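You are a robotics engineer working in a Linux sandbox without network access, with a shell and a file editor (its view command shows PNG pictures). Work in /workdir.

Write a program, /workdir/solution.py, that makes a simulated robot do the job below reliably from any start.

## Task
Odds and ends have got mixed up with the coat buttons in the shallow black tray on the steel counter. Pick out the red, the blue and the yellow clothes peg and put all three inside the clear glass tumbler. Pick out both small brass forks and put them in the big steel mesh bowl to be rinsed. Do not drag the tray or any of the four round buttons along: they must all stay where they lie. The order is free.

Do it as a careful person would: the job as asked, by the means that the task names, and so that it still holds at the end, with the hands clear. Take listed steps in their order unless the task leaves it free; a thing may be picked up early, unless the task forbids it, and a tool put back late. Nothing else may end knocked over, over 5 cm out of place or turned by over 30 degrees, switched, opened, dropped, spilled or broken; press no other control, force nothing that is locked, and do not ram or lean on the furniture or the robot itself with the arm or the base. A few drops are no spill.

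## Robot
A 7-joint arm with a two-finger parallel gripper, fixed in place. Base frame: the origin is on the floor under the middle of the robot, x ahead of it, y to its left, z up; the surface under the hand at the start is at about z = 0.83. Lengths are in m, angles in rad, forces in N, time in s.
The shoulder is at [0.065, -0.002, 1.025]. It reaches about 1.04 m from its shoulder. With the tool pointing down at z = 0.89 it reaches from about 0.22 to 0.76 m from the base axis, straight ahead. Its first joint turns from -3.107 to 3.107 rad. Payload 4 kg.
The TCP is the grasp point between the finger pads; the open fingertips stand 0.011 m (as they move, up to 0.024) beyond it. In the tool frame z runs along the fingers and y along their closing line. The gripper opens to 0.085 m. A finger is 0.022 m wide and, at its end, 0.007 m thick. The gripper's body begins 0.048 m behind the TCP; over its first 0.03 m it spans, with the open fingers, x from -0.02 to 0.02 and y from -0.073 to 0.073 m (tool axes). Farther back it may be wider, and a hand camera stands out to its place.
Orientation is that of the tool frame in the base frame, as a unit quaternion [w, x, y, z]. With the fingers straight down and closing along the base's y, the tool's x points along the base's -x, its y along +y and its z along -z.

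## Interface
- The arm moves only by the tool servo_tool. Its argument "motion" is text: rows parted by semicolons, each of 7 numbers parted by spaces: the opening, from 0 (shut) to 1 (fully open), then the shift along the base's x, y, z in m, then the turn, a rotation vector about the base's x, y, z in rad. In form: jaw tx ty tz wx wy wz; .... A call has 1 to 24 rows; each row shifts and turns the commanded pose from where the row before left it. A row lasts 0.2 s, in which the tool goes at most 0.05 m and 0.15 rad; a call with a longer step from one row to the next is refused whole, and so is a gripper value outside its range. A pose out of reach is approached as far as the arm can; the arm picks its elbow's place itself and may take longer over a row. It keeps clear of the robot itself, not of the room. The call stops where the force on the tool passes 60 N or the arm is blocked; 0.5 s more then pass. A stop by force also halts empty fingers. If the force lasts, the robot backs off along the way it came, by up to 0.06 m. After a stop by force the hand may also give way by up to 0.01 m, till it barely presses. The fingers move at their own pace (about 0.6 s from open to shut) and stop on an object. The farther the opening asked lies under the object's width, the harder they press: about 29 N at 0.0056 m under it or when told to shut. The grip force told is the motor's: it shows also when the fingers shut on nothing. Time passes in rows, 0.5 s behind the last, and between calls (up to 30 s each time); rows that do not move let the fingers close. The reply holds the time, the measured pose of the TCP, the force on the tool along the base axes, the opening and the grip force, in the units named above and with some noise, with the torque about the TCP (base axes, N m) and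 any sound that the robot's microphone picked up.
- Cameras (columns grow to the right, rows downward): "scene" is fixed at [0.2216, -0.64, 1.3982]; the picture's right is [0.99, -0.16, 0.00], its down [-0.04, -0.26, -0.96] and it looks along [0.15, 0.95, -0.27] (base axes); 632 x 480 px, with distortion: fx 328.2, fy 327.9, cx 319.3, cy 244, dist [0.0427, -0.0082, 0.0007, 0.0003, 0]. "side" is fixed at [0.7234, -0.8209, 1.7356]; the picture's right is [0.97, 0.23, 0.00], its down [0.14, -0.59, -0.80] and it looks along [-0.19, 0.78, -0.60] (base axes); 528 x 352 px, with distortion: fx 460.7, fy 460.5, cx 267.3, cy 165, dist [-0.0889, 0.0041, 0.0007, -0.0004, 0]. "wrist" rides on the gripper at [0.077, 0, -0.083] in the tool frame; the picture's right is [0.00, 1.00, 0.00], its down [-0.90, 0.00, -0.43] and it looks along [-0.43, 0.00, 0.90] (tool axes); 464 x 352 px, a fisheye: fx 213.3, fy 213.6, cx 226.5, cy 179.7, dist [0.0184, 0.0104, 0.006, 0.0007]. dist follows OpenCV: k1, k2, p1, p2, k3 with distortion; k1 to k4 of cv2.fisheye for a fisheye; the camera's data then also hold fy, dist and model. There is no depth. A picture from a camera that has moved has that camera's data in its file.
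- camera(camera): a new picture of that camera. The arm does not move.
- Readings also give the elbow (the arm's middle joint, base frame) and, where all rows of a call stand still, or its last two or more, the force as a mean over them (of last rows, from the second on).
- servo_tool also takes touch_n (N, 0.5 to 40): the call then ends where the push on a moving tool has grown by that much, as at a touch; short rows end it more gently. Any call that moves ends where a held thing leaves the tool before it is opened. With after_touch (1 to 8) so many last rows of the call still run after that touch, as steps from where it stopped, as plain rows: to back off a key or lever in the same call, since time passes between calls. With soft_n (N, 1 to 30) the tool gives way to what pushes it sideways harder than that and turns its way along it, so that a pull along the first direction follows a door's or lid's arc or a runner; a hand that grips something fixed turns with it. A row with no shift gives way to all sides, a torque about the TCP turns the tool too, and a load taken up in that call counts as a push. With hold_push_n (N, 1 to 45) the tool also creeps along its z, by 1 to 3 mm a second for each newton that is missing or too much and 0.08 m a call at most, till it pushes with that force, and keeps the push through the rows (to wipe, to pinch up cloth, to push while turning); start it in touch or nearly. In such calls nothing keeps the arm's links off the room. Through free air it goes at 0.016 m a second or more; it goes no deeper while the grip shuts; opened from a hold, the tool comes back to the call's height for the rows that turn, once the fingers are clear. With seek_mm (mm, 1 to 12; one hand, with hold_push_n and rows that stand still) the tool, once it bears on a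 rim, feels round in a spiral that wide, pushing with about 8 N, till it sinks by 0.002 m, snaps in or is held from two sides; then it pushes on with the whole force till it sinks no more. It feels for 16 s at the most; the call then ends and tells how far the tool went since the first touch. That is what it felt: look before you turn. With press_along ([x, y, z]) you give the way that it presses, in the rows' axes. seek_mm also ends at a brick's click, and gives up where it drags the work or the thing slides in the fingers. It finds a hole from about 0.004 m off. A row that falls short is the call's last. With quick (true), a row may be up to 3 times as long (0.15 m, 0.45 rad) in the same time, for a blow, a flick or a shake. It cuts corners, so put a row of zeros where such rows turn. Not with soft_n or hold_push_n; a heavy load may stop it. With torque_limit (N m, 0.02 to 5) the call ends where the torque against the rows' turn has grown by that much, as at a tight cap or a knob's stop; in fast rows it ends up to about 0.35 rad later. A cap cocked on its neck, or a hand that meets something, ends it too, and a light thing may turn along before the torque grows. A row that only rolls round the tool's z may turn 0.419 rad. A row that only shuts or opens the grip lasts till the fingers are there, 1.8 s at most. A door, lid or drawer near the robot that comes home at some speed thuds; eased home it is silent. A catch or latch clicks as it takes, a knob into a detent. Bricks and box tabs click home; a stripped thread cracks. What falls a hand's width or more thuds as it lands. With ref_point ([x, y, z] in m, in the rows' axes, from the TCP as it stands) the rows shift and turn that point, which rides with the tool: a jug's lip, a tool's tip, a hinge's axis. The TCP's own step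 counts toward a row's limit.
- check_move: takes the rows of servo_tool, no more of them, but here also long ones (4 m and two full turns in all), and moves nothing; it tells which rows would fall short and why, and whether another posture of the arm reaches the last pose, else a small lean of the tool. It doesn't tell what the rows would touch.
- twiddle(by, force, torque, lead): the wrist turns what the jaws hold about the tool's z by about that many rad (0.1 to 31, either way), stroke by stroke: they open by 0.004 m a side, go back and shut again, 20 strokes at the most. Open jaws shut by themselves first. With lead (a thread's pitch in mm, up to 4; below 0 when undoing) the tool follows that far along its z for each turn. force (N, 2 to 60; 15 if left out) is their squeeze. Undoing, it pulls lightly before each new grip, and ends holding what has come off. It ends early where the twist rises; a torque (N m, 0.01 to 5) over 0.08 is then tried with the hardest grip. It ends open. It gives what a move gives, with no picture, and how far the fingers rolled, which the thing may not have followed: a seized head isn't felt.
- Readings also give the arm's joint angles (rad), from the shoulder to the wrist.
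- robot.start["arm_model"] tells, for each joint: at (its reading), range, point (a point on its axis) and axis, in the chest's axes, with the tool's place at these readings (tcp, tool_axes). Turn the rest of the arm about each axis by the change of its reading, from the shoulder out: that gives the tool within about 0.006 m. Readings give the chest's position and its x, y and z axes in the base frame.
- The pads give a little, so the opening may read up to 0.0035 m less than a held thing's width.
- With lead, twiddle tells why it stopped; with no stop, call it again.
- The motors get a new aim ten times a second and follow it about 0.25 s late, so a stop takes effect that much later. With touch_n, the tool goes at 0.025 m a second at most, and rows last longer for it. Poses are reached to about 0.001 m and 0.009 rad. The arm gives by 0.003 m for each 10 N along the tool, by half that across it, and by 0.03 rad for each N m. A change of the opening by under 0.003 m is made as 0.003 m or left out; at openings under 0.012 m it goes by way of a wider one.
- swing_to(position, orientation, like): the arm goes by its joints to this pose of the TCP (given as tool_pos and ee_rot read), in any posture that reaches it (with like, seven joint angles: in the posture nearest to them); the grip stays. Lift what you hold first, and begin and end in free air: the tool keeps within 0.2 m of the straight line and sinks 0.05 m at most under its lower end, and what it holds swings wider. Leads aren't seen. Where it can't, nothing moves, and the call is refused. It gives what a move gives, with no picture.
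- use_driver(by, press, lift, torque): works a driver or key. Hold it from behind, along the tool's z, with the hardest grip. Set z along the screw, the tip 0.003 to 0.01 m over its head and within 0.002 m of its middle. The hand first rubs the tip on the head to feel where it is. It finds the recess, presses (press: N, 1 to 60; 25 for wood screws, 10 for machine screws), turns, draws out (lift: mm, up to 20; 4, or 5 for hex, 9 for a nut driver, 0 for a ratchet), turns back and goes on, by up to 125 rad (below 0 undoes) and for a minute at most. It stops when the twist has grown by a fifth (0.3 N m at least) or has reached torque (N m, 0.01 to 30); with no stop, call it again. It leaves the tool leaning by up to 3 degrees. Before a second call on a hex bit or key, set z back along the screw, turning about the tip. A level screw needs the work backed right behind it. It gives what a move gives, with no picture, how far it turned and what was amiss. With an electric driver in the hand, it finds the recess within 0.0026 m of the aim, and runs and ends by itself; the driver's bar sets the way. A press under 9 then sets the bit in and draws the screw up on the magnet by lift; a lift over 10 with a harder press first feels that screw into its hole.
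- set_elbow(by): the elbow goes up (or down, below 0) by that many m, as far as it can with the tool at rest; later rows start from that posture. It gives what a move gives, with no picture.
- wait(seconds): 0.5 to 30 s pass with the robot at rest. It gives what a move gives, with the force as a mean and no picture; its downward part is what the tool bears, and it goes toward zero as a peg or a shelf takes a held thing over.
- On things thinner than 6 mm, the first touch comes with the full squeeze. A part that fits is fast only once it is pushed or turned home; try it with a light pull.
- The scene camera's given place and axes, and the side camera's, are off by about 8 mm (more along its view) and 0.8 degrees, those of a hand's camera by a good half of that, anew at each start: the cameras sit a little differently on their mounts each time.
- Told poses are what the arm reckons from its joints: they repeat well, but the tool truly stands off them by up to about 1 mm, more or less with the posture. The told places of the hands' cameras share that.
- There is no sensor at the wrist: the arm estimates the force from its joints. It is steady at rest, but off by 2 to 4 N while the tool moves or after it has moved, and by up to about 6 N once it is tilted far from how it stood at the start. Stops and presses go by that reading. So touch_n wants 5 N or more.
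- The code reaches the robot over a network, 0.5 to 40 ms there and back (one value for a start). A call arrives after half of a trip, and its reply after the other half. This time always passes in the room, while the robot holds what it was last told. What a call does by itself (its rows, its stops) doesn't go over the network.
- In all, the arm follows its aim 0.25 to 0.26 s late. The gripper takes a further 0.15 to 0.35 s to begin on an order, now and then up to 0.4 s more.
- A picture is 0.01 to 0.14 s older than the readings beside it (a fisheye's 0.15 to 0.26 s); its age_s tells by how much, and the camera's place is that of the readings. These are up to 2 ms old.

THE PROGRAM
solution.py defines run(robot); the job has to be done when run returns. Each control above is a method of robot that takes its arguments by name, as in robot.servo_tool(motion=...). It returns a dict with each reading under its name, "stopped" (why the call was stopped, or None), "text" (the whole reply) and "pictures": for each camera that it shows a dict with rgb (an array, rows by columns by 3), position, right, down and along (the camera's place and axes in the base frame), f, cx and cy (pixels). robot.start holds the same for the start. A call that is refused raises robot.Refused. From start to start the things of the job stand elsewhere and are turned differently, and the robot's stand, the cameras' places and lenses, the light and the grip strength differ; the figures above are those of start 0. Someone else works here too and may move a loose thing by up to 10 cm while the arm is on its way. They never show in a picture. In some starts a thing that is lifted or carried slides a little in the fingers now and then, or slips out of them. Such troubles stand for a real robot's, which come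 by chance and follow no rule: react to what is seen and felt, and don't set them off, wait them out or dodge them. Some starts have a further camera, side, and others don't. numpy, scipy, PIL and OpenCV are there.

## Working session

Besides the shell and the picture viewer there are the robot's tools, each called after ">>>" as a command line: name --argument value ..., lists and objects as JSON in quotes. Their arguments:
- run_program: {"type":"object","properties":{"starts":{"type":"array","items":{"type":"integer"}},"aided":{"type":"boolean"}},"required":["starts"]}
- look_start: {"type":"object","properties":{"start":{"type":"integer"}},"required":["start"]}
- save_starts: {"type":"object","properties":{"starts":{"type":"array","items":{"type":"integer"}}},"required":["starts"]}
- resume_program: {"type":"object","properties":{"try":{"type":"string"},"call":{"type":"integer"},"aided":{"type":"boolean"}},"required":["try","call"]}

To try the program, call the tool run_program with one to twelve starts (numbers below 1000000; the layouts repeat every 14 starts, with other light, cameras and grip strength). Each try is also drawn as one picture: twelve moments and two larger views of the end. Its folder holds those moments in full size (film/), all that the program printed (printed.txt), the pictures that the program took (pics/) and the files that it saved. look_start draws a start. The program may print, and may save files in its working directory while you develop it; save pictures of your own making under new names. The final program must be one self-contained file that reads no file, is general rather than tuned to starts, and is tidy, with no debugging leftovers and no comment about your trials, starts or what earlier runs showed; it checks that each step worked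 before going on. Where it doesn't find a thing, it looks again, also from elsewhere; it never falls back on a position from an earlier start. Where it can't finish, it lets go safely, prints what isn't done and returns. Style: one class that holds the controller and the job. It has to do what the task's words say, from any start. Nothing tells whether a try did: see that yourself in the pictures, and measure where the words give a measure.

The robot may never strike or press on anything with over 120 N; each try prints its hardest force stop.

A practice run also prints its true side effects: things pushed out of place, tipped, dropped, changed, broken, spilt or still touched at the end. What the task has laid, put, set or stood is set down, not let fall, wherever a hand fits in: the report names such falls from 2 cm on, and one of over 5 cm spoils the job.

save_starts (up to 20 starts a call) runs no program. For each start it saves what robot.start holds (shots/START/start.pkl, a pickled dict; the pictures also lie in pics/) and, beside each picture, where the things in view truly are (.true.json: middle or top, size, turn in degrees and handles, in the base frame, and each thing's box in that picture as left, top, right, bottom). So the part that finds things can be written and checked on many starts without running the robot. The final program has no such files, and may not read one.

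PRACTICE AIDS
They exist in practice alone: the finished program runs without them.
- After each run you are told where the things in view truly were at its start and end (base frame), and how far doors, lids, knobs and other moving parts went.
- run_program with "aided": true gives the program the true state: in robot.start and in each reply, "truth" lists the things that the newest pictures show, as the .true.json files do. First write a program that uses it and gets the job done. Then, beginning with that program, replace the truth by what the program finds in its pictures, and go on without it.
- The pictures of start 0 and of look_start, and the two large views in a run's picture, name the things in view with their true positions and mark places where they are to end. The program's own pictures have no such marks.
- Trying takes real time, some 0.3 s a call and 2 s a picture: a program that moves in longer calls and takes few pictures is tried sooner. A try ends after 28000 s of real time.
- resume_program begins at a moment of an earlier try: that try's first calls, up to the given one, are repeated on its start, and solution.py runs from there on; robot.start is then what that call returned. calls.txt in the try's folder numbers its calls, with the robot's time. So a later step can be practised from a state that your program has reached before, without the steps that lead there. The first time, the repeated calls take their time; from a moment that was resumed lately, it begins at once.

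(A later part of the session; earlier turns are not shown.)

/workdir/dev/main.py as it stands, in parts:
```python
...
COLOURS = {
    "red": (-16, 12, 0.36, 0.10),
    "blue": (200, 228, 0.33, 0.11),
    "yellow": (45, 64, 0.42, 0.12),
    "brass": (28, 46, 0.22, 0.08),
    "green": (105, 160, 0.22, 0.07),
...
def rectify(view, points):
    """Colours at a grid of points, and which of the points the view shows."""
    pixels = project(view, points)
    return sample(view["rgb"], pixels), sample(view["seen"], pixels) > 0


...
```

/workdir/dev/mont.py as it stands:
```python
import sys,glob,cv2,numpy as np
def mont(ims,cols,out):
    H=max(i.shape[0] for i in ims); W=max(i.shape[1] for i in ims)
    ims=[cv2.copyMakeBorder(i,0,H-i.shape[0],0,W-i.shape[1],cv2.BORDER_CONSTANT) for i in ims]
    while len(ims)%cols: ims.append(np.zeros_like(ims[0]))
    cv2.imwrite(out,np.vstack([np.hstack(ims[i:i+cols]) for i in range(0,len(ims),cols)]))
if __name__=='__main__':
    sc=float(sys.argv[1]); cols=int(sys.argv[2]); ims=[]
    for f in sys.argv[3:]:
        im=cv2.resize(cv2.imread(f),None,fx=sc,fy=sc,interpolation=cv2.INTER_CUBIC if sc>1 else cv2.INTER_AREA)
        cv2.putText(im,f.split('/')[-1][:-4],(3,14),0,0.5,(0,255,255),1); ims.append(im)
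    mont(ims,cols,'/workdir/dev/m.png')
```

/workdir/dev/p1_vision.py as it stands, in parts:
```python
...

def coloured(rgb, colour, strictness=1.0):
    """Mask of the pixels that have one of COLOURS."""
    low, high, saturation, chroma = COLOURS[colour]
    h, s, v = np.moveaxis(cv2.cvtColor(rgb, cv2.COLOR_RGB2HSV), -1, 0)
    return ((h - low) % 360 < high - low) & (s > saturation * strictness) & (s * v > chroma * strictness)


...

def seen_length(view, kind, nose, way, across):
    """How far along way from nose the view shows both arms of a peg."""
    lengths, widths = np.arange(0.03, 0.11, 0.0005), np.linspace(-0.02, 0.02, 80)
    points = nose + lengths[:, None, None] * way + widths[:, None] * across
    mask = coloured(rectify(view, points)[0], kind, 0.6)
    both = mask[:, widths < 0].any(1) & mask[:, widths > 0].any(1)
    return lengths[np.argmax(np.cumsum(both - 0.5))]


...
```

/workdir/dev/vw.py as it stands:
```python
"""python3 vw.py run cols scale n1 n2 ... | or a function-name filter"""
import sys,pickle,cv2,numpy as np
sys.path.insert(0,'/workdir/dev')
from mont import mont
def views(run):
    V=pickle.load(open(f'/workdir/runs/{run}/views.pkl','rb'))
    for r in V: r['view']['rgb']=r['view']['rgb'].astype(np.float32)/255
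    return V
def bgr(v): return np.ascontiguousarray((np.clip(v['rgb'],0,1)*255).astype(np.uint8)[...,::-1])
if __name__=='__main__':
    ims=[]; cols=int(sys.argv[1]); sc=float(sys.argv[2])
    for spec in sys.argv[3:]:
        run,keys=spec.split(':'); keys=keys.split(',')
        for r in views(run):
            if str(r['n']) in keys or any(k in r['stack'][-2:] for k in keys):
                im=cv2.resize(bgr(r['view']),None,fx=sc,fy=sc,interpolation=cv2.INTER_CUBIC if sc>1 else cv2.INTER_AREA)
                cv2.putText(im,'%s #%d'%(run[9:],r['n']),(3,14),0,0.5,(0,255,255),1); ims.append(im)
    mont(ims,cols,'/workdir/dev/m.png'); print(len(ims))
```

```bash
cd /workdir/dev && sed -n 421,900p p2_control.py; cat build.sh
```

```text
                self.set_down(goal)
                self.check_bowl()
                return
            self.check_bowl()
        raise Setback("the bowl does not stand still")

    def free_side(self, heading):
        """How crowded the best spot in the tumbler is for tails that face the heading, and its offset."""
        taken = np.concatenate([np.zeros((0, 3)), *self.in_glass.values()])
        reach = 0.011 if self.held.width > 0.02 else 0.003
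        spots = [Thing("tails", shift * ahead(heading), heading, PEG_THICK, PEG_TAILS)
                 for shift in np.linspace(-reach, reach, 5)]
        crowding = [np.exp(-np.maximum(outside(spot, taken), 0) / 0.003).sum() for spot in spots]
        return min(crowding), spots[np.argmin(crowding)].place

    def drop_poses(self):
        """Poses that hold the peg upright in the tumbler's mouth, the fingertips just over the rim."""
        nose, tails = self.held_ends
        tilt = np.arctan2(*(tails - nose)[[2, 0]]) - UPRIGHT
        foot = at_height(self.glass, self.counter + GLASS_RIM - (0.035 if self.in_glass else 0.05))
        options = []
        for rank, heading in enumerate(azimuth(self.glass) + DROP_TURNS):
            pose = pose_with(tails, foot, heading, tilt)
            tips = pinch_at(at_height(self.glass, self.counter + GLASS_RIM + 0.004), heading, tilt)
            options.append((self.free_side(heading)[0] + 1.5 * rank, raised(pose, max(0, tips.place[2] - pose.place[2]))))
        return [pose for _, pose in sorted(options, key=lambda option: option[0])]

    def check_peg(self, view):
        """Makes sure that the held peg sticks out of the fingers as it did when it was taken."""
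        place, axes = self.frame()
        nose, tails = self.held_ends * [1, 0, 1] @ axes.T + place
        length = seen_length(view, self.held.kind, nose, (tails - nose) / self.held.length, axes[:, 1])
        if abs(length - self.held.length) > 0.007:
            raise Setback("the peg has slid in the fingers")

    def enter_glass(self):
        """Lowers the held peg into the tumbler; tells whether it is seen to hang in it."""
        goal = self.approach(self.drop_poses(), 0.065)
        view = self.look()
        self.check_peg(view)
        found = self.still_at(view, glass_support, self.glass)
        if found is None:
            return False
        left = self.lower(goal._replace(place=goal.place + found - self.glass + self.free_side(goal.heading)[1]))
        if left < 0.01 and self.still_at(self.look(), glass_support, found) is not None:
            return True
        self.rise(0.065 - left)
        return False

    def glass_peg(self, peg):
        """Takes a peg and lets it into the tumbler, or first lays it so that its nose can be taken."""
        if outside(self.tray, peg.place) > 0 or not any(self.route(pose, HOVER) for pose in self.nose_grasps(peg)):
            self.pick(peg, self.upright_grasps)
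            self.lay_in_tray()
            return
        self.pick(peg, self.nose_grasps)
        self.check_peg(self.look())
        for _ in range(4):
            if self.enter_glass():
                self.release()
                self.check_glass()
                return
            self.check_glass()
        raise Setback("the peg could not be let into the tumbler")

    def lay_below(self):
        self.set_down(raised(self.pose(), self.counter + FINGER_TIP - self.pose().place[2]))

    def let_go(self):
        """Empties the hand without letting anything fall."""
        for way in [self.lay_in_tray] * 3 + [self.lay_below] * 3:
            with suppress(*self.troubles):
                return way() if self.held else self.release()

    # ---- the job

    def missing(self):
        """The kinds of the things that have not been seen where they belong."""
        return [kind for kind in PEGS if kind not in self.in_glass] + ["brass"] * (FORKS - len(self.in_bowl))

    def next_thing(self):
        """A thing that is still to be put away; for a missing one it looks again from elsewhere."""
        for turn in (0.0, 0.9, -0.9):
            self.inspect_tray(turn)
            wanted = [thing for thing in self.lying if thing.kind != "button"]
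            if wanted:
                return min(wanted, key=lambda thing: self.attempts[thing.kind] // 4)
            self.check_bowl(turn)
            self.check_glass(turn)
            stray = self.missing() and self.find_stray()
            if stray or not self.missing():
                return stray or None
        return None

    def work(self):
        for _ in range(MOST_STEPS):
            try:
                if not self.surveyed:
                    self.survey()
                thing = self.next_thing()
                if thing is None:
                    break
                self.attempts[thing.kind] += 1
                if thing.kind == "brass":
                    self.bowl_fork(thing)
                else:
                    self.in_glass.pop(thing.kind, None)
                    self.glass_peg(thing)
            except self.troubles as trouble:
                print(f"Setback: {trouble}"[:70])
                self.let_go()
                if self.held:
                    break
        for kind in self.missing():
            print("Not done:", "a fork is not in the bowl" if kind == "brass" else f"the {kind} peg is not in the tumbler")
        if not self.missing():
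            print("Done.")


def run(robot):
    Sorter(robot).work()
#!/bin/bash
cd /workdir/dev
cat p1_vision.py p2_control.py > main.py
if [ "$1" = clean ]; then cp main.py ../solution.py; else cat main.py trailer.py > ../solution.py; fi
python3 -c "import sys; sys.path.insert(0,'/workdir'); import solution" && rm -rf /workdir/__pycache__
```

```bash
cd /workdir/dev && cat t_held.py; cat trailer.py; cat summ.py; ls ../runs
```

```text
import sys; sys.path.insert(0,'/workdir/dev')
from vw import *
from main import *
ims=[]
for run in sys.argv[1:]:
    for r in views(run):
        if r['held'] and r['held'][0]!='brass':
            kind,(nose,tails)=r['held']; place,axes=r['frame']
            d=(tails-nose)/np.linalg.norm(tails-nose)
            if abs(d[2])<0.3: continue
            s,y=np.meshgrid(np.arange(-0.015,0.1,0.0005),np.arange(-0.025,0.025,0.0005),indexing='ij')
            nose=nose*[1,0,1]; d[1]=0
            pts=(nose+s[...,None]*d+y[...,None]*np.array([0,1,0]))@axes.T+place
            rgb,seen=rectify(r['view'],pts)
            im=(np.clip(rgb*1.5,0,1)*255).astype(np.uint8)[::-1,:,::-1]
            m=coloured(rgb,kind,0.6)
            im=np.ascontiguousarray(np.hstack([im,np.dstack([m[::-1]*255]*3).astype(np.uint8)]))
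            for q in (0,0.072): cv2.line(im,(0,int((0.1-q)/0.0005)),(8,int((0.1-q)/0.0005)),(0,255,0),1)
            cv2.putText(im,'%s #%d'%(run[9:],r['n']),(3,14),0,0.4,(0,255,255),1); ims.append(im)
mont(ims,9,'/workdir/dev/m.png'); print(len(ims))


# ======== development trailer
import functools as _ft, pickle as _pk, traceback as _tb, time as _time
_log = None; _depth = [0]; _views = []; _truth = {}; _S = [None]
def _short(v):
    if isinstance(v, Pose): return 'P(%s %.0f %.0f)' % (_short(v.place), np.degrees(v.heading), np.degrees(-v.lean @ left_of(v.heading)))
    if isinstance(v, Thing): return '%s(%s %.0f L%.0f W%.0f)' % (v.kind, _short(v.place), np.degrees(v.heading), v.length * 1e3, v.width * 1e3)
    if isinstance(v, np.ndarray): return '[' + ' '.join('%.4f' % a for a in v.ravel()) + ']' if v.size < 9 else 'arr'
    if isinstance(v, dict): return 'view%s' % v.get('n', '') if 'rgb' in v else str({k: len(p) for k, p in v.items()})
    if isinstance(v, (list, tuple)): return '(' + ', '.join(_short(a) for a in v[:(1 if isinstance(v[0] if v else 0, Pose) else 4)]) + (' ..%d' % len(v) if len(v) > 4 else '') + ')'
    if isinstance(v, (float, np.floating)): return '%.4f' % v
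    if callable(v): return getattr(v, '__name__', 'f')
    if isinstance(v, Sorter): return ''
    return str(v)
def _w(t): _log.write('  ' * _depth[0] + t + '\n'); _log.flush()
def _wrap(f, head=False):
    @_ft.wraps(f)
    def g(*a, **k):
        if head: _w('> %s %s' % (f.__name__, ' '.join(_short(x) for x in a))); _depth[0] += 1
        try: r = f(*a, **k)
        except Exception as e:
            if head: _depth[0] -= 1
            _w('! %s: %r' % (f.__name__, e)); raise
        if head: _depth[0] -= 1
        if not head: _w('%s %s -> %s' % (f.__name__, ' '.join(_short(x) for x in a if isinstance(x, (str, dict)) or callable(x)), _short(r)))
        elif r is not None: _w('< %s' % _short(r))
        return r
    return g
class _Robot:
    def __init__(s, r): s._r = r; s.start = r.start; s.Refused = r.Refused; s.n = 0
    def __getattr__(s, name):
        def call(**k):
            s.n += 1
            r = getattr(s._r, name)(**k)
            if name == 'check_move':
                'short' in r['text'] and _w('#%d check %s' % (s.n, r['text'][r['text'].find('('):][:70]))
            elif name != 'camera':
                extra = [l for l in r['text'].split('\n') if l.split(':')[0] not in ('t', 'tool_pos', 'ee_rot', 'wrist_force', 'wrist_torque', 'gripper_width', 'grip_force', 'joint angles', 'elbow', 'chest position', 'chest axes', "joints allow a turn about the tool's z of")]
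                _w('#%d %s%s t%.1f %s F%s w%.4f g%.0f q%s %s' % (s.n, name[:5], k.get('motion', '').count(';') + 1, r['t'], r['tool_pos'], np.round(r['wrist_force'], 1).tolist(), r['gripper_width'], r['grip_force'], np.round(r['joint angles'], 1).tolist(), ' '.join(e.replace('the force on the tool changed by as much as was asked', 'TOUCH').split('; the commanded')[0] for e in extra if not e.startswith('mean force'))[:200]))
            else:
                s.truth = r.get('truth', [])
                for t in s.truth:
                    if any(x in t['name'] for x in ('peg', 'fruit fork', 'tumbler', 'bowl', 'button')) and 'one arm' not in t['name']:
                        key = t['name'], tuple(t['centre']), t.get('tilt')
                        if key not in _truth:
                            _truth[key] = 1; _w('   T %s %s yaw %s tilt %s' % (t['name'], t['centre'], t.get('yaw'), t.get('tilt')))
            return r
        return call
_look = Sorter.look
def look(self):
    v = _look(self); v['n'] = self.robot.n
    _views.append(dict(n=self.robot.n, view=dict(v, rgb=(np.clip(v['rgb'], 0, 1) * 255).astype(np.uint8)), frame=self.frame(), width=self.reading['gripper_width'], held=self.held and (self.held.kind, self.held_ends), truth=self.robot.truth, glass=self.glass, bowl=self.bowl, tray=tuple(self.tray or ()), counter=self.counter, stack=[f.name for f in _tb.extract_stack() if f.name != 'g'][-5:-1]))
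    _w('#%d look' % self.robot.n)
    return v
Sorter.look = look
for _n, _f in list(vars(Sorter).items()):
    if callable(_f) and _n not in ('__init__', 'frame', 'pose', 'look', 'note', 'missing', 'free_side', 'level_pose', 'sight', 'peg_has_slid', 'look_into', 'check_glass', 'check_bowl', 'next_thing', 'relief', 'clearance', 'servo', 'gripping', 'rows', 'within_reach', 'move', 'rise', 'grip', 'route', 'near_tray', 'upright_grasps', 'nose_grasps', 'drop_poses', 'look_from', 'work') and not _n.endswith(('_poses', '_grasps')):
        setattr(Sorter, _n, _wrap(_f, True))
for _n in ('tray_candidates', 'fit_tray', 'calibrate', 'find_things', 'find_round', 'pegs_within', 'seen_length'):
    if _n in globals(): globals()[_n] = _wrap(globals()[_n])
_run = run
def run(robot):
    global _log
    _log = open('debug.txt', 'w'); t0 = _time.process_time()
    try: _run(_Robot(robot))
    except Exception: _w(_tb.format_exc()); print(_tb.format_exc()[-400:])
    _w('cpu %.0f' % (_time.process_time() - t0))
    _pk.dump(_views, open('views.pkl', 'wb'))
"""python3 dev/summ.py RUN...: setbacks, stops, end state"""
import sys,re,glob,os
for pat in sys.argv[1:]:
  for d in sorted(glob.glob('/workdir/runs/'+pat+'*'),key=lambda p:(p.split('/')[-1][:3],int(p.split('start')[-1]))):
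    if not os.path.exists(d+'/debug.txt'): print(d,'no debug'); continue
    L=open(d+'/debug.txt').read().split('\n'); ev=[]; n=0; last=''
    for l in L:
        s=l.strip(); m=re.match(r'#(\d+)',s)
        if m: n=m.group(1)
        if s.startswith('! '):
            w=s.split(':',1)[1][:60]
            if (n,w)!=last: ev.append('#%s %s%s'%(n,s[2:].split(':')[0],w)); last=(n,w)
        elif s.startswith('> ') and s.split()[1] in('find_stray','find_vessels','swing_over','lay_below') and int(n)>20: ev.append('#%s %s'%(n,s.split()[1]))
        elif m and 'stopped' in s and 'TOUCH' not in s and 'left the tool' not in s: ev.append('#%s %s'%(n,s[s.find('stopped'):][:70]))
        elif s.startswith('calibrate'): ev.append('z'+s[-7:-1])
    print(d.split('/')[-1],'calls',n,'|',' ; '.join(ev))
002_start1
003_start1
004_start1
005_start1
006_start1
007_start0
007_start10
007_start11
007_start12
007_start2
007_start3
007_start4
007_start5
007_start6
007_start7
007_start8
007_start9
008_start14
009_start14
009_start15
010_start14
011_start16
011_start17
011_start18
011_start19
012_start20
012_start21
012_start22
012_start23
012_start24
012_start25
013_start24
014_start20
```

```bash
cd /workdir/dev && cat vw.py | head -30; cat > t_len.py <<'E'
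import sys; sys.path.insert(0,'/workdir/dev')
from vw import *
from main import *
import main
def sl(view, kind, nose, way, across, widen, strict, both_):
    lengths, widths = np.arange(0.03, 0.11, 0.0005), np.linspace(-0.02, 0.02, 80)
    points = nose + lengths[:, None, None] * way + widths[:, None] * across
    rgb=rectify(view, points)[0]
    low, high, saturation, chroma = COLOURS[kind]
    low-=widen; high+=widen
    h, s, v = np.moveaxis(cv2.cvtColor(rgb, cv2.COLOR_RGB2HSV), -1, 0)
    mask=((h - low) % 360 < high - low) & (s > saturation * strict) & (s * v > chroma * strict)
    a,b = mask[:, widths < 0].any(1) , mask[:, widths > 0].any(1)
    both = a&b if both_ else a|b
    return lengths[np.argmax(np.cumsum(both - 0.5))]
for run in sys.argv[1:]:
    for r in views(run):
        if r['held'] and r['held'][0]!='brass':
            kind,ends=r['held']; place,axes=r['frame']
            nose,tails=ends
            L=np.linalg.norm(tails-nose)
            if abs((tails-nose)[2]/L)<0.3: continue
            nose,tails=ends*[1,0,1]@axes.T+place
            print(run,r['n'],kind[:3],r['stack'][-2:],'L%.0f'%(L*1e3),[round(1e3*sl(r['view'],kind,nose,(tails-nose)/L,axes[:,1],*p)) for p in ((0,.6,1),(8,.6,1),(12,.6,1),(8,.6,0),(8,.8,1))])
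E
python3 t_len.py 014_start20 013_start24 012_start20 012_start24 011_start16 011_start17 011_start18 011_start19 2>&1 | cut -c1-110 | sed 's/_start/ /' | head -120
```

```text
"""python3 vw.py run cols scale n1 n2 ... | or a function-name filter"""
import sys,pickle,cv2,numpy as np
sys.path.insert(0,'/workdir/dev')
from mont import mont
def views(run):
    V=pickle.load(open(f'/workdir/runs/{run}/views.pkl','rb'))
    for r in V: r['view']['rgb']=r['view']['rgb'].astype(np.float32)/255
    return V
def bgr(v): return np.ascontiguousarray((np.clip(v['rgb'],0,1)*255).astype(np.uint8)[...,::-1])
if __name__=='__main__':
    ims=[]; cols=int(sys.argv[1]); sc=float(sys.argv[2])
    for spec in sys.argv[3:]:
        run,keys=spec.split(':'); keys=keys.split(',')
        for r in views(run):
            if str(r['n']) in keys or any(k in r['stack'][-2:] for k in keys):
                im=cv2.resize(bgr(r['view']),None,fx=sc,fy=sc,interpolation=cv2.INTER_CUBIC if sc>1 else cv2.INTER_AREA)
                cv2.putText(im,'%s #%d'%(run[9:],r['n']),(3,14),0,0.5,(0,255,255),1); ims.append(im)
    mont(ims,cols,'/workdir/dev/m.png'); print(len(ims))
014 20 81 blu ['work', 'glass_peg'] L77 [80, 80, 80, 81, 80]
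014 20 85 blu ['glass_peg', 'enter_glass'] L77 [78, 78, 78, 78, 78]
014 20 87 blu ['glass_peg', 'enter_glass'] L77 [78, 78, 78, 78, 78]
014 20 103 yel ['work', 'glass_peg'] L75 [77, 77, 77, 78, 77]
014 20 107 yel ['glass_peg', 'enter_glass'] L75 [57, 76, 76, 78, 76]
014 20 125 yel ['work', 'glass_peg'] L76 [78, 78, 78, 78, 78]
014 20 129 yel ['glass_peg', 'enter_glass'] L76 [50, 77, 77, 77, 77]
014 20 147 yel ['work', 'glass_peg'] L76 [78, 78, 78, 79, 78]
014 20 151 yel ['glass_peg', 'enter_glass'] L76 [54, 76, 77, 78, 76]
014 20 169 yel ['work', 'glass_peg'] L76 [78, 78, 78, 79, 78]
014 20 173 yel ['glass_peg', 'enter_glass'] L76 [56, 76, 77, 78, 76]
014 20 207 red ['work', 'glass_peg'] L77 [78, 78, 78, 79, 78]
014 20 211 red ['glass_peg', 'enter_glass'] L77 [78, 78, 83, 85, 78]
014 20 213 red ['glass_peg', 'enter_glass'] L77 [76, 76, 76, 77, 76]
014 20 229 yel ['work', 'glass_peg'] L76 [78, 78, 78, 79, 78]
014 20 234 yel ['glass_peg', 'enter_glass'] L76 [80, 80, 80, 80, 79]
014 20 236 yel ['glass_peg', 'enter_glass'] L76 [80, 80, 80, 81, 80]
013 24 84 blu ['glass_peg', 'enter_glass'] L75 [74, 74, 74, 75, 74]
013 24 86 blu ['glass_peg', 'enter_glass'] L75 [74, 74, 74, 75, 74]
013 24 120 yel ['glass_peg', 'enter_glass'] L74 [75, 75, 75, 76, 75]
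013 24 122 yel ['glass_peg', 'enter_glass'] L74 [75, 75, 75, 75, 75]
013 24 127 yel ['look_into', 'look_from'] L74 [75, 75, 75, 75, 74]
013 24 131 yel ['glass_peg', 'enter_glass'] L74 [75, 75, 75, 76, 75]
013 24 135 yel ['look_into', 'look_from'] L74 [74, 74, 74, 75, 73]
013 24 138 yel ['find_vessels', 'look_from'] L74 [75, 75, 75, 92, 75]
013 24 141 yel ['find_vessels', 'look_from'] L74 [75, 75, 75, 76, 74]
013 24 144 yel ['look_into', 'look_from'] L74 [75, 75, 75, 77, 74]
013 24 242 yel ['glass_peg', 'enter_glass'] L75 [76, 76, 76, 77, 76]
013 24 244 yel ['glass_peg', 'enter_glass'] L75 [76, 76, 76, 76, 75]
013 24 275 red ['glass_peg', 'enter_glass'] L75 [75, 76, 76, 76, 75]
013 24 277 red ['glass_peg', 'enter_glass'] L75 [74, 74, 74, 75, 74]
011 16 78 blu ['glass_peg', 'pick'] L78 [81, 81, 81, 81, 80]
011 16 82 blu ['work', 'glass_peg'] L78 [79, 79, 79, 79, 78]
011 16 85 blu ['work', 'glass_peg'] L78 [79, 79, 79, 79, 79]
011 16 87 blu ['work', 'glass_peg'] L78 [79, 79, 79, 81, 78]
011 16 107 yel ['glass_peg', 'pick'] L76 [79, 79, 79, 81, 79]
011 16 111 yel ['work', 'glass_peg'] L76 [76, 76, 76, 78, 75]
011 16 113 yel ['work', 'glass_peg'] L76 [75, 75, 75, 78, 73]
011 16 151 red ['glass_peg', 'pick'] L77 [81, 81, 81, 106, 80]
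011 16 155 red ['work', 'glass_peg'] L77 [78, 79, 79, 79, 79]
011 16 157 red ['work', 'glass_peg'] L77 [79, 79, 79, 81, 78]
011 17 77 blu ['glass_peg', 'pick'] L75 [77, 77, 77, 77, 77]
011 17 81 blu ['work', 'glass_peg'] L75 [74, 75, 75, 75, 74]
011 17 83 blu ['work', 'glass_peg'] L75 [75, 75, 75, 75, 74]
011 17 101 yel ['glass_peg', 'pick'] L73 [75, 75, 75, 76, 75]
011 17 105 yel ['work', 'glass_peg'] L73 [72, 73, 74, 75, 73]
011 17 107 yel ['work', 'glass_peg'] L73 [72, 72, 72, 72, 67]
011 17 142 red ['glass_peg', 'pick'] L75 [79, 97, 97, 101, 93]
011 17 146 red ['work', 'glass_peg'] L75 [76, 76, 77, 79, 76]
011 17 148 red ['work', 'glass_peg'] L75 [75, 75, 75, 76, 75]
011 18 76 blu ['glass_peg', 'pick'] L75 [78, 78, 78, 78, 77]
011 18 80 blu ['work', 'glass_peg'] L75 [75, 75, 75, 77, 74]
011 18 82 blu ['work', 'glass_peg'] L75 [75, 75, 75, 75, 74]
011 18 100 yel ['glass_peg', 'pick'] L75 [77, 77, 77, 77, 76]
011 18 104 yel ['work', 'glass_peg'] L75 [73, 75, 75, 77, 74]
011 18 106 yel ['work', 'glass_peg'] L75 [73, 73, 73, 75, 69]
011 18 141 red ['glass_peg', 'pick'] L75 [77, 100, 101, 103, 100]
011 18 145 red ['work', 'glass_peg'] L75 [75, 76, 76, 86, 75]
011 18 147 red ['work', 'glass_peg'] L75 [74, 74, 74, 76, 62]
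011 19 78 blu ['glass_peg', 'pick'] L75 [76, 76, 76, 77, 76]
011 19 82 blu ['work', 'glass_peg'] L75 [75, 75, 75, 75, 75]
011 19 84 blu ['work', 'glass_peg'] L75 [74, 74, 74, 74, 74]
011 19 103 yel ['glass_peg', 'pick'] L74 [76, 76, 76, 77, 76]
011 19 106 yel ['work', 'let_go'] L74 [30, 30, 30, 32, 30]
011 19 119 yel ['glass_peg', 'pick'] L74 [76, 76, 76, 77, 76]
011 19 123 yel ['work', 'glass_peg'] L74 [76, 76, 76, 76, 76]
011 19 125 yel ['work', 'glass_peg'] L74 [75, 75, 75, 75, 74]
011 19 162 red ['glass_peg', 'pick'] L74 [76, 76, 106, 109, 76]
011 19 166 red ['work', 'glass_peg'] L74 [75, 75, 75, 84, 75]
011 19 168 red ['work', 'glass_peg'] L74 [74, 74, 74, 76, 74]
```

```bash
cd /workdir/dev && python3 - <<'E'
p=open('p1_vision.py').read()
p=p.replace('''def coloured(rgb, colour, strictness=1.0):
    """Mask of the pixels that have one of COLOURS."""
    low, high, saturation, chroma = COLOURS[colour]
    h, s, v = np.moveaxis(cv2.cvtColor(rgb, cv2.COLOR_RGB2HSV), -1, 0)
    return ((h - low) % 360 < high - low) & (s > saturation * strictness) & (s * v > chroma * strictness)
''','''def coloured(rgb, colour, strictness=1.0, slack=0):
    """Mask of the pixels that have one of COLOURS, give or take slack degrees of hue."""
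    low, high, saturation, chroma = COLOURS[colour]
    h, s, v = np.moveaxis(cv2.cvtColor(rgb, cv2.COLOR_RGB2HSV), -1, 0)
    in_range = (h - low + slack) % 360 < high - low + 2 * slack
    return in_range & (s > saturation * strictness) & (s * v > chroma * strictness)
''')
p=p.replace('''def seen_length(view, kind, nose, way, across):''','''def seen_length(view, kind, nose, way, across, slack):''')
p=p.replace('''    mask = coloured(rectify(view, points)[0], kind, 0.6)
    both''','''    mask = coloured(rectify(view, points)[0], kind, 0.6, slack)
    both''')
open('p1_vision.py','w').write(p)
c=open('p2_control.py').read()
c=c.replace('''        length = seen_length(view, self.held.kind, nose, (tails - nose) / self.held.length, axes[:, 1])
        if abs(length - self.held.length) > 0.007:
''','''        way = (tails - nose) / self.held.length
        lengths = [seen_length(view, self.held.kind, nose, way, axes[:, 1], slack) for slack in (0, 9)]
        if all(abs(length - self.held.length - 0.001) > 0.007 for length in lengths):
''')
open('p2_control.py','w').write(c)
E
./build.sh && echo ok
```

```text
ok
```

>>> run_program --starts '[21]' --aided true

```text
start 21: the program ran to its end; ended at 303 s after 174 calls; force stops 0; side effects: none; picture: runs/015_start21/film.png
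truly, at the start (base frame, m): red clothes peg middle [0.494, 0.077, 0.839], turned -45.0 degrees; glass tumbler middle [0.695, -0.138, 0.885], turned -133.0 degrees; blue clothes peg middle [0.567, 0.013, 0.839], turned 45.0 degrees; yellow clothes peg middle [0.613, 0.194, 0.839], turned 45.0 degrees; brass fruit fork middle [0.672, 0.142, 0.836], turned -15.0 degrees; mesh rinsing bowl middle [0.364, 0.294, 0.893], turned -45.0 degrees; brass fruit fork middle [0.583, 0.11, 0.836], turned -45.0 degrees; grey coat button middle [0.506, 0.025, 0.837], turned -45.0 degrees; white coat button middle [0.523, 0.12, 0.837], turned -45.0 degrees; brown coat button middle [0.643, 0.099, 0.837], turned -45.0 degrees; green coat button middle [0.668, 0.195, 0.837], turned -45.0 degrees; red clothes peg one arm middle [0.502, 0.087, 0.839], turned to -0.0 degrees (shut 0.0, open 24.0); blue clothes peg one arm middle [0.557, 0.021, 0.839], turned to -0.0 degrees (shut 0.0, open 24.0); baking tray middle [0.583, 0.11, 0.842], turned 45.0 degrees
truly, at the end (base frame, m): red clothes peg middle [0.683, -0.147, 0.871], turned 11.0 degrees; glass tumbler middle [0.695, -0.138, 0.885], turned -133.0 degrees; blue clothes peg middle [0.696, -0.123, 0.871], turned -32.0 degrees; yellow clothes peg middle [0.708, -0.131, 0.871], turned -33.0 degrees; brass fruit fork middle [0.35, 0.273, 0.837], turned -15.0 degrees; mesh rinsing bowl middle [0.364, 0.294, 0.893], turned -45.0 degrees; brass fruit fork middle [0.377, 0.318, 0.837], turned -45.0 degrees; grey coat button middle [0.506, 0.025, 0.837], turned -45.0 degrees; white coat button middle [0.523, 0.12, 0.837], turned -45.0 degrees; brown coat button middle [0.648, 0.095, 0.837], turned -38.0 degrees; green coat button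 middle [0.668, 0.195, 0.837], turned -45.0 degrees; blue clothes peg one arm middle [0.689, -0.132, 0.872], turned to -0.0 degrees (shut 0.0, open 24.0); red clothes peg one arm middle [0.694, -0.152, 0.872], turned to -0.0 degrees (shut 0.0, open 24.0); yellow clothes peg one arm middle [0.701, -0.14, 0.872], turned to -0.0 degrees (shut 0.0, open 24.0); pink scouring wad middle [0.787, -0.267, 0.858]; dish soap block middle [0.834, -0.141, 0.848], turned -45.0 degrees
truly, parts that move: red clothes peg one arm turns from 0 (shut) to 24 (open) degrees: -0 at the start, -0 to -0 on the way, -0 at the end; blue clothes peg one arm turns from 0 (shut) to 24 (open) degrees: -0 at the start, -0 to -0 on the way, -0 at the end; yellow clothes peg one arm turns from 0 (shut) to 24 (open) degrees: -0 at the start, -0 to -0 on the way, -0 at the end
Setback: it is not where it was
Done.
```

```bash
cd /workdir && python3 dev/summ.py 015; grep -n "T brown\|T brass\|> pick\|> set_down\|T yellow\|T blue\|T red\|^! \| ! " runs/015_start21/debug.txt | cut -c1-170
```

```text
015_start21 calls 174 | z0.8316 ; #70 swing_over ; #99 hover_over Setback('it is not where it was') ; #126 swing_over
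7:       T red clothes peg [0.494, 0.077, 0.839] yaw -45.0 tilt 0
9:       T blue clothes peg [0.567, 0.013, 0.839] yaw 45.0 tilt 0
10:       T yellow clothes peg [0.613, 0.194, 0.839] yaw 45.0 tilt 0
11:       T brass fruit fork [0.672, 0.142, 0.836] yaw -15.0 tilt 0
13:       T brass fruit fork [0.583, 0.11, 0.836] yaw -45.0 tilt 0
16:       T brown coat button [0.643, 0.099, 0.837] yaw -45.0 tilt 0
77:  > pick  brass([0.5838 0.1115 0.8376] -45 L120 W12) upright_grasps
94:     T brass fruit fork [0.377, 0.317, 0.983] yaw -45.0 tilt 1
100:  > set_down  P([0.3763 0.3182 0.8621] -45 0)
112:       T brass fruit fork [0.377, 0.318, 0.837] yaw -45.0 tilt 0
128:  > pick  brass([0.6724 0.1432 0.8376] -15 L120 W12) upright_grasps
145:     T brass fruit fork [0.351, 0.273, 0.983] yaw -15.0 tilt 0
151:  > set_down  P([0.3503 0.2742 0.8621] -15 0)
163:       T brass fruit fork [0.35, 0.273, 0.837] yaw -15.0 tilt 0
183:  > pick  blue([0.5623 0.0190 0.8411] 44 L72 W27) nose_grasps
196:     T blue clothes peg [0.566, 0.014, 0.889] yaw 43.0 tilt 0
206:       T blue clothes peg [0.703, -0.136, 1.003] yaw 104.0 tilt 84
218:       T blue clothes peg [0.708, -0.148, 0.937] yaw 107.0 tilt 84
232:       T blue clothes peg [0.694, -0.124, 0.871] yaw -10.0 tilt 90
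248:  > pick  yellow([0.6089 0.1997 0.8411] 45 L73 W26) nose_grasps
253:         T yellow clothes peg [0.59, 0.096, 0.839] yaw 9.0 tilt 0
254:         T brown coat button [0.648, 0.095, 0.837] yaw -38.0 tilt 0
257:    ! hover_over: Setback('it is not where it was')
258:  ! pick: Setback('it is not where it was')
259:! glass_peg: Setback('it is not where it was')
275:  > pick  yellow([0.5890 0.1041 0.8411] 8 L71 W25) nose_grasps
288:     T yellow clothes peg [0.589, 0.097, 0.89] yaw 7.0 tilt 0
298:       T yellow clothes peg [0.705, -0.137, 1.01] yaw 106.0 tilt 84
310:       T yellow clothes peg [0.709, -0.144, 0.946] yaw 109.0 tilt 84
324:       T blue clothes peg [0.694, -0.123, 0.871] yaw -31.0 tilt 90
325:       T yellow clothes peg [0.706, -0.135, 0.871] yaw -35.0 tilt 90
345:  > pick  red([0.4985 0.0843 0.8411] -46 L71 W25) upright_grasps
363:    > set_down  P([0.5701 0.0131 0.8611] 45 0)
375:     T red clothes peg [0.589, 0.023, 0.839] yaw 44.0 tilt 0
383:  > pick  red([0.5847 0.0278 0.8411] 44 L71 W26) nose_grasps
396:     T red clothes peg [0.588, 0.023, 0.89] yaw 43.0 tilt 0
406:       T red clothes peg [0.693, -0.127, 1.01] yaw -130.0 tilt 84
418:       T red clothes peg [0.686, -0.139, 0.944] yaw -131.0 tilt 84
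433:       T red clothes peg [0.683, -0.147, 0.871] yaw 11.0 tilt 90
434:       T blue clothes peg [0.696, -0.123, 0.871] yaw -32.0 tilt 90
435:       T yellow clothes peg [0.708, -0.131, 0.871] yaw -33.0 tilt 90
```

>>> run_program --starts '[22,23,25,26,27]' --aided true

```text
start 22: the program ran to its end; ended at 278 s after 161 calls; force stops 0; side effects: none; picture: runs/016_start22/film.png
truly, at the start (base frame, m): red clothes peg middle [0.404, -0.345, 0.839], turned -90.0 degrees; glass tumbler middle [0.345, -0.635, 0.885], turned 89.0 degrees; blue clothes peg middle [0.41, -0.441, 0.839], turned 0.0 degrees; yellow clothes peg middle [0.57, -0.346, 0.839], turned 0.0 degrees; brass fruit fork middle [0.575, -0.425, 0.836], turned -60.0 degrees; mesh rinsing bowl middle [0.465, -0.1, 0.893], turned -90.0 degrees; brass fruit fork middle [0.49, -0.385, 0.836], turned -90.0 degrees; grey coat button middle [0.375, -0.39, 0.837], turned -90.0 degrees; white coat button middle [0.455, -0.335, 0.837], turned -90.0 degrees; brown coat button middle [0.525, -0.435, 0.837], turned -90.0 degrees; green coat button middle [0.61, -0.385, 0.837], turned -90.0 degrees; red clothes peg one arm middle [0.416, -0.344, 0.839], turned to -0.0 degrees (shut 0.0, open 24.0); small brown pot lid middle [0.71, -0.09, 1.072], turned -90.0 degrees
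truly, at the end (base frame, m): red clothes peg middle [0.342, -0.637, 0.876], turned -38.0 degrees; glass tumbler middle [0.345, -0.635, 0.885], turned 89.0 degrees; blue clothes peg middle [0.341, -0.651, 0.871], turned -103.0 degrees; yellow clothes peg middle [0.359, -0.634, 0.871], turned -112.0 degrees; brass fruit fork middle [0.484, -0.084, 0.837], turned -60.0 degrees; mesh rinsing bowl middle [0.465, -0.1, 0.893], turned -90.0 degrees; brass fruit fork middle [0.442, -0.094, 0.837], turned -90.0 degrees; grey coat button middle [0.375, -0.39, 0.837], turned -90.0 degrees; white coat button middle [0.455, -0.335, 0.837], turned -90.0 degrees; brown coat button middle [0.525, -0.435, 0.837], turned -90.0 degrees; green coat button middle [0.61, -0.385, 0.837], turned -90.0 degrees; red clothes peg one arm middle [0.333, -0.63, 0.871], turned to -0.0 degrees (shut 0.0, open 24.0); blue clothes peg one arm middle [0.332, -0.643, 0.872], turned to -0.0 degrees (shut 0.0, open 24.0); yellow clothes peg one arm middle [0.354, -0.623, 0.872], turned to -0.0 degrees (shut 0.0, open 24.0); pink scouring wad middle [0.368, -0.796, 0.858]; dish soap block middle [0.49, -0.74, 0.848], turned -90.0 degrees
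truly, parts that move: red clothes peg one arm turns from 0 (shut) to 24 (open) degrees: -0 at the start, -0 to -0 on the way, -0 at the end; blue clothes peg one arm turns from 0 (shut) to 24 (open) degrees: -0 at the start, -0 to -0 on the way, -0 at the end; yellow clothes peg one arm turns from 0 (shut) to 24 (open) degrees: -0 at the start, -0 to -0 on the way, -0 at the end
Done.

start 23: the program ran to its end; ended at 295 s after 176 calls; force stops 0; side effects: none; picture: runs/016_start23/film.png
truly, at the start (base frame, m): red clothes peg middle [0.404, -0.345, 0.839], turned -90.0 degrees; glass tumbler middle [0.517, -0.633, 0.885], turned -10.0 degrees; blue clothes peg middle [0.41, -0.441, 0.839], turned 0.0 degrees; yellow clothes peg middle [0.57, -0.346, 0.839], turned 0.0 degrees; brass fruit fork middle [0.575, -0.425, 0.836], turned -60.0 degrees; mesh rinsing bowl middle [0.465, -0.1, 0.893], turned -90.0 degrees; brass fruit fork middle [0.49, -0.385, 0.836], turned -90.0 degrees; grey coat button middle [0.375, -0.39, 0.837], turned -90.0 degrees; white coat button middle [0.455, -0.335, 0.837], turned -90.0 degrees; brown coat button middle [0.525, -0.435, 0.837], turned -90.0 degrees; green coat button middle [0.61, -0.385, 0.837], turned -90.0 degrees; red clothes peg one arm middle [0.416, -0.344, 0.839], turned to -0.0 degrees (shut 0.0, open 24.0); blue clothes peg one arm middle [0.409, -0.429, 0.839], turned to -0.0 degrees (shut 0.0, open 24.0); baking tray middle [0.49, -0.385, 0.842], turned 0.0 degrees
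truly, at the end (base frame, m): red clothes peg middle [0.53, -0.641, 0.871], turned -69.0 degrees; glass tumbler middle [0.517, -0.633, 0.885], turned -10.0 degrees; blue clothes peg middle [0.522, -0.62, 0.871], turned -103.0 degrees; yellow clothes peg middle [0.517, -0.633, 0.871], turned -95.0 degrees; brass fruit fork middle [0.484, -0.083, 0.837], turned -60.0 degrees; mesh rinsing bowl middle [0.465, -0.1, 0.893], turned -90.0 degrees; brass fruit fork middle [0.44, -0.094, 0.837], turned -90.0 degrees; grey coat button middle [0.375, -0.39, 0.837], turned -90.0 degrees; white coat button middle [0.455, -0.335, 0.837], turned -90.0 degrees; brown coat button middle [0.525, -0.435, 0.837], turned -90.0 degrees; green coat button middle [0.61, -0.385, 0.837], turned -90.0 degrees; blue clothes peg one arm middle [0.51, -0.617, 0.873], turned to -0.0 degrees (shut 0.0, open 24.0); yellow clothes peg one arm middle [0.505, -0.631, 0.873], turned to -0.0 degrees (shut 0.0, open 24.0); red clothes peg one arm middle [0.52, -0.648, 0.872], turned to -0.0 degrees (shut 0.0, open 24.0); dish soap block middle [0.49, -0.74, 0.848], turned -90.0 degrees; soap dish middle [0.49, -0.74, 0.838], turned -90.0 degrees
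truly, parts that move: red clothes peg one arm turns from 0 (shut) to 24 (open) degrees: -0 at the start, -0 to -0 on the way, -0 at the end; blue clothes peg one arm turns from 0 (shut) to 24 (open) degrees: -0 at the start, -0 to -0 on the way, -0 at the end; yellow clothes peg one arm turns from 0 (shut) to 24 (open) degrees: -0 at the start, -0 to -0 on the way, -0 at the end
Done.

start 25: the program ran to its end; ended at 285 s after 164 calls; force stops 0; side effects: none; picture: runs/016_start25/film.png
truly, at the start (base frame, m): red clothes peg middle [0.494, 0.077, 0.839], turned -45.0 degrees; glass tumbler middle [0.697, -0.053, 0.885], turned -161.0 degrees; blue clothes peg middle [0.567, 0.013, 0.839], turned 45.0 degrees; yellow clothes peg middle [0.613, 0.194, 0.839], turned 45.0 degrees; brass fruit fork middle [0.672, 0.142, 0.836], turned -15.0 degrees; mesh rinsing bowl middle [0.364, 0.294, 0.893], turned -45.0 degrees; brass fruit fork middle [0.583, 0.11, 0.836], turned -45.0 degrees; grey coat button middle [0.506, 0.025, 0.837], turned -45.0 degrees; white coat button middle [0.523, 0.12, 0.837], turned -45.0 degrees; brown coat button middle [0.643, 0.099, 0.837], turned -45.0 degrees; green coat button middle [0.668, 0.195, 0.837], turned -45.0 degrees; blue clothes peg one arm middle [0.557, 0.021, 0.839], turned to -0.0 degrees (shut 0.0, open 24.0); red clothes peg one arm middle [0.502, 0.087, 0.839], turned to -0.0 degrees (shut 0.0, open 24.0)
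truly, at the end (base frame, m): red clothes peg middle [0.692, -0.042, 0.871], turned -1.0 degrees; glass tumbler middle [0.696, -0.053, 0.885], turned -161.0 degrees; blue clothes peg middle [0.691, -0.061, 0.871], turned 13.0 degrees; yellow clothes peg middle [0.71, -0.058, 0.871], turned 0.0 degrees; brass fruit fork middle [0.349, 0.271, 0.837], turned -15.0 degrees; mesh rinsing bowl middle [0.364, 0.294, 0.893], turned -45.0 degrees; brass fruit fork middle [0.377, 0.316, 0.837], turned -45.0 degrees; grey coat button middle [0.506, 0.025, 0.837], turned -45.0 degrees; white coat button middle [0.523, 0.12, 0.837], turned -45.0 degrees; brown coat button middle [0.643, 0.099, 0.837], turned -45.0 degrees; green coat button middle [0.668, 0.195, 0.837], turned -45.0 degrees; blue clothes peg one arm middle [0.683, -0.052, 0.872], turned to -0.0 degrees (shut 0.0, open 24.0); red clothes peg one arm middle [0.699, -0.052, 0.872], turned to -0.0 degrees (shut 0.0, open 24.0); yellow clothes peg one arm middle [0.702, -0.067, 0.872], turned to -0.0 degrees (shut 0.0, open 24.0); baking tray middle [0.583, 0.11, 0.842], turned 45.0 degrees; dish soap block middle [0.834, -0.141, 0.848], turned -45.0 degrees
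truly, parts that move: blue clothes peg one arm turns from 0 (shut) to 24 (open) degrees: -0 at the start, -0 to -0 on the way, -0 at the end; red clothes peg one arm turns from 0 (shut) to 24 (open) degrees: -0 at the start, -0 to -0 on the way, -0 at the end; yellow clothes peg one arm turns from 0 (shut) to 24 (open) degrees: -0 at the start, -0 to -0 on the way, -0 at the end
Done.

start 26: the program ran to its end; ended at 344 s after 204 calls; force stops 0; side effects: none; picture: runs/016_start26/film.png
truly, at the start (base frame, m): red clothes peg middle [0.494, 0.077, 0.839], turned -45.0 degrees; glass tumbler middle [0.721, -0.081, 0.885], turned -24.0 degrees; blue clothes peg middle [0.567, 0.013, 0.839], turned 45.0 degrees; yellow clothes peg middle [0.613, 0.193, 0.839], turned 45.0 degrees; brass fruit fork middle [0.672, 0.141, 0.836], turned -15.0 degrees; mesh rinsing bowl middle [0.364, 0.293, 0.893], turned -45.0 degrees; brass fruit fork middle [0.583, 0.11, 0.836], turned -45.0 degrees; grey coat button middle [0.506, 0.025, 0.837], turned -45.0 degrees; white coat button middle [0.523, 0.12, 0.837], turned -45.0 degrees; brown coat button middle [0.643, 0.099, 0.837], turned -45.0 degrees; green coat button middle [0.668, 0.194, 0.837], turned -45.0 degrees; white stew pot lid middle [0.237, 0.647, 1.026], turned -40.0 degrees; small brown pot lid middle [0.53, 0.474, 1.072], turned -45.0 degrees; small brown pot middle [0.53, 0.474, 1.006], turned -45.0 degrees; back right burner knob middle [0.034, 0.279, 0.804], turned to 0.0 degrees (shut 0.0, open 160.0); white stew pot middle [0.237, 0.647, 0.948], turned -40.0 degrees
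truly, at the end (base frame, m): red clothes peg middle [0.718, -0.066, 0.871], turned 127.0 degrees; glass tumbler middle [0.719, -0.081, 0.885], turned -25.0 degrees; blue clothes peg middle [0.737, -0.079, 0.871], turned 128.0 degrees; yellow clothes peg middle [0.71, -0.087, 0.871], turned 135.0 degrees; brass fruit fork middle [0.36, 0.266, 0.837], turned -13.0 degrees; mesh rinsing bowl middle [0.364, 0.293, 0.893], turned -45.0 degrees; brass fruit fork middle [0.378, 0.315, 0.837], turned -45.0 degrees; grey coat button middle [0.513, 0.018, 0.837], turned -44.0 degrees; white coat button middle [0.527, 0.115, 0.837], turned -44.0 degrees; brown coat button middle [0.649, 0.093, 0.837], turned -43.0 degrees; green coat button middle [0.666, 0.197, 0.837], turned -34.0 degrees; red clothes peg one arm middle [0.707, -0.071, 0.872], turned to -0.0 degrees (shut 0.0, open 24.0); yellow clothes peg one arm middle [0.717, -0.096, 0.872], turned to -0.0 degrees (shut 0.0, open 24.0); blue clothes peg one arm middle [0.728, -0.086, 0.873], turned to -0.0 degrees (shut 0.0, open 24.0); dish soap block middle [0.834, -0.141, 0.848], turned -45.0 degrees; soap dish middle [0.834, -0.141, 0.838], turned -45.0 degrees
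truly, parts that move: back right burner knob turns from 0 (shut) to 160 (open) degrees: 0 at the start, 0 to 0 on the way, 0 at the end; red clothes peg one arm turns from 0 (shut) to 24 (open) degrees: -0 at the start, -0 to -0 on the way, -0 at the end; blue clothes peg one arm turns from 0 (shut) to 24 (open) degrees: -0 at the start, -0 to -0 on the way, -0 at the end; yellow clothes peg one arm turns from 0 (shut) to 24 (open) degrees: -0 at the start, -0 to -0 on the way, -0 at the end
Setback: it slipped out of the fingers
Setback: it slipped out of the fingers
Setback: it slipped out of the fingers
Done.

start 27: the program ran to its end; ended at 273 s after 157 calls; force stops 0; side effects: none; picture: runs/016_start27/film.png
truly, at the start (base frame, m): red clothes peg middle [0.494, 0.077, 0.839], turned -45.0 degrees; glass tumbler middle [0.702, -0.123, 0.885], turned 110.0 degrees; blue clothes peg middle [0.567, 0.013, 0.839], turned 45.0 degrees; yellow clothes peg middle [0.613, 0.194, 0.839], turned 45.0 degrees; brass fruit fork middle [0.672, 0.142, 0.836], turned -15.0 degrees; mesh rinsing bowl middle [0.364, 0.294, 0.893], turned -45.0 degrees; brass fruit fork middle [0.583, 0.11, 0.836], turned -45.0 degrees; grey coat button middle [0.506, 0.025, 0.837], turned -45.0 degrees; white coat button middle [0.523, 0.12, 0.837], turned -45.0 degrees; brown coat button middle [0.643, 0.099, 0.837], turned -45.0 degrees; green coat button middle [0.668, 0.195, 0.837], turned -45.0 degrees
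truly, at the end (base frame, m): red clothes peg middle [0.695, -0.119, 0.871], turned -130.0 degrees; glass tumbler middle [0.702, -0.123, 0.885], turned 110.0 degrees; blue clothes peg middle [0.698, -0.106, 0.871], turned -132.0 degrees; yellow clothes peg middle [0.717, -0.12, 0.871], turned -171.0 degrees; brass fruit fork middle [0.355, 0.271, 0.837], turned -15.0 degrees; mesh rinsing bowl middle [0.364, 0.294, 0.893], turned -45.0 degrees; brass fruit fork middle [0.377, 0.315, 0.837], turned -45.0 degrees; grey coat button middle [0.506, 0.025, 0.837], turned -45.0 degrees; white coat button middle [0.523, 0.12, 0.837], turned -45.0 degrees; brown coat button middle [0.643, 0.099, 0.837], turned -45.0 degrees; green coat button middle [0.668, 0.195, 0.837], turned -45.0 degrees; red clothes peg one arm middle [0.704, -0.126, 0.873], turned to -0.0 degrees (shut 0.0, open 24.0); blue clothes peg one arm middle [0.708, -0.114, 0.873], turned to -0.0 degrees (shut 0.0, open 24.0); yellow clothes peg one arm middle [0.714, -0.132, 0.872], turned to -0.0 degrees (shut 0.0, open 24.0); pink scouring wad middle [0.787, -0.267, 0.858]; dish soap block middle [0.834, -0.141, 0.848], turned -45.0 degrees
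truly, parts that move: red clothes peg one arm turns from 0 (shut) to 24 (open) degrees: -0 at the start, -0 to -0 on the way, -0 at the end; blue clothes peg one arm turns from 0 (shut) to 24 (open) degrees: -0 at the start, -0 to -0 on the way, -0 at the end; yellow clothes peg one arm turns from 0 (shut) to 24 (open) degrees: -0 at the start, -0 to -0 on the way, -0 at the end
Setback: the fingers did not get hold of it
Done.
```

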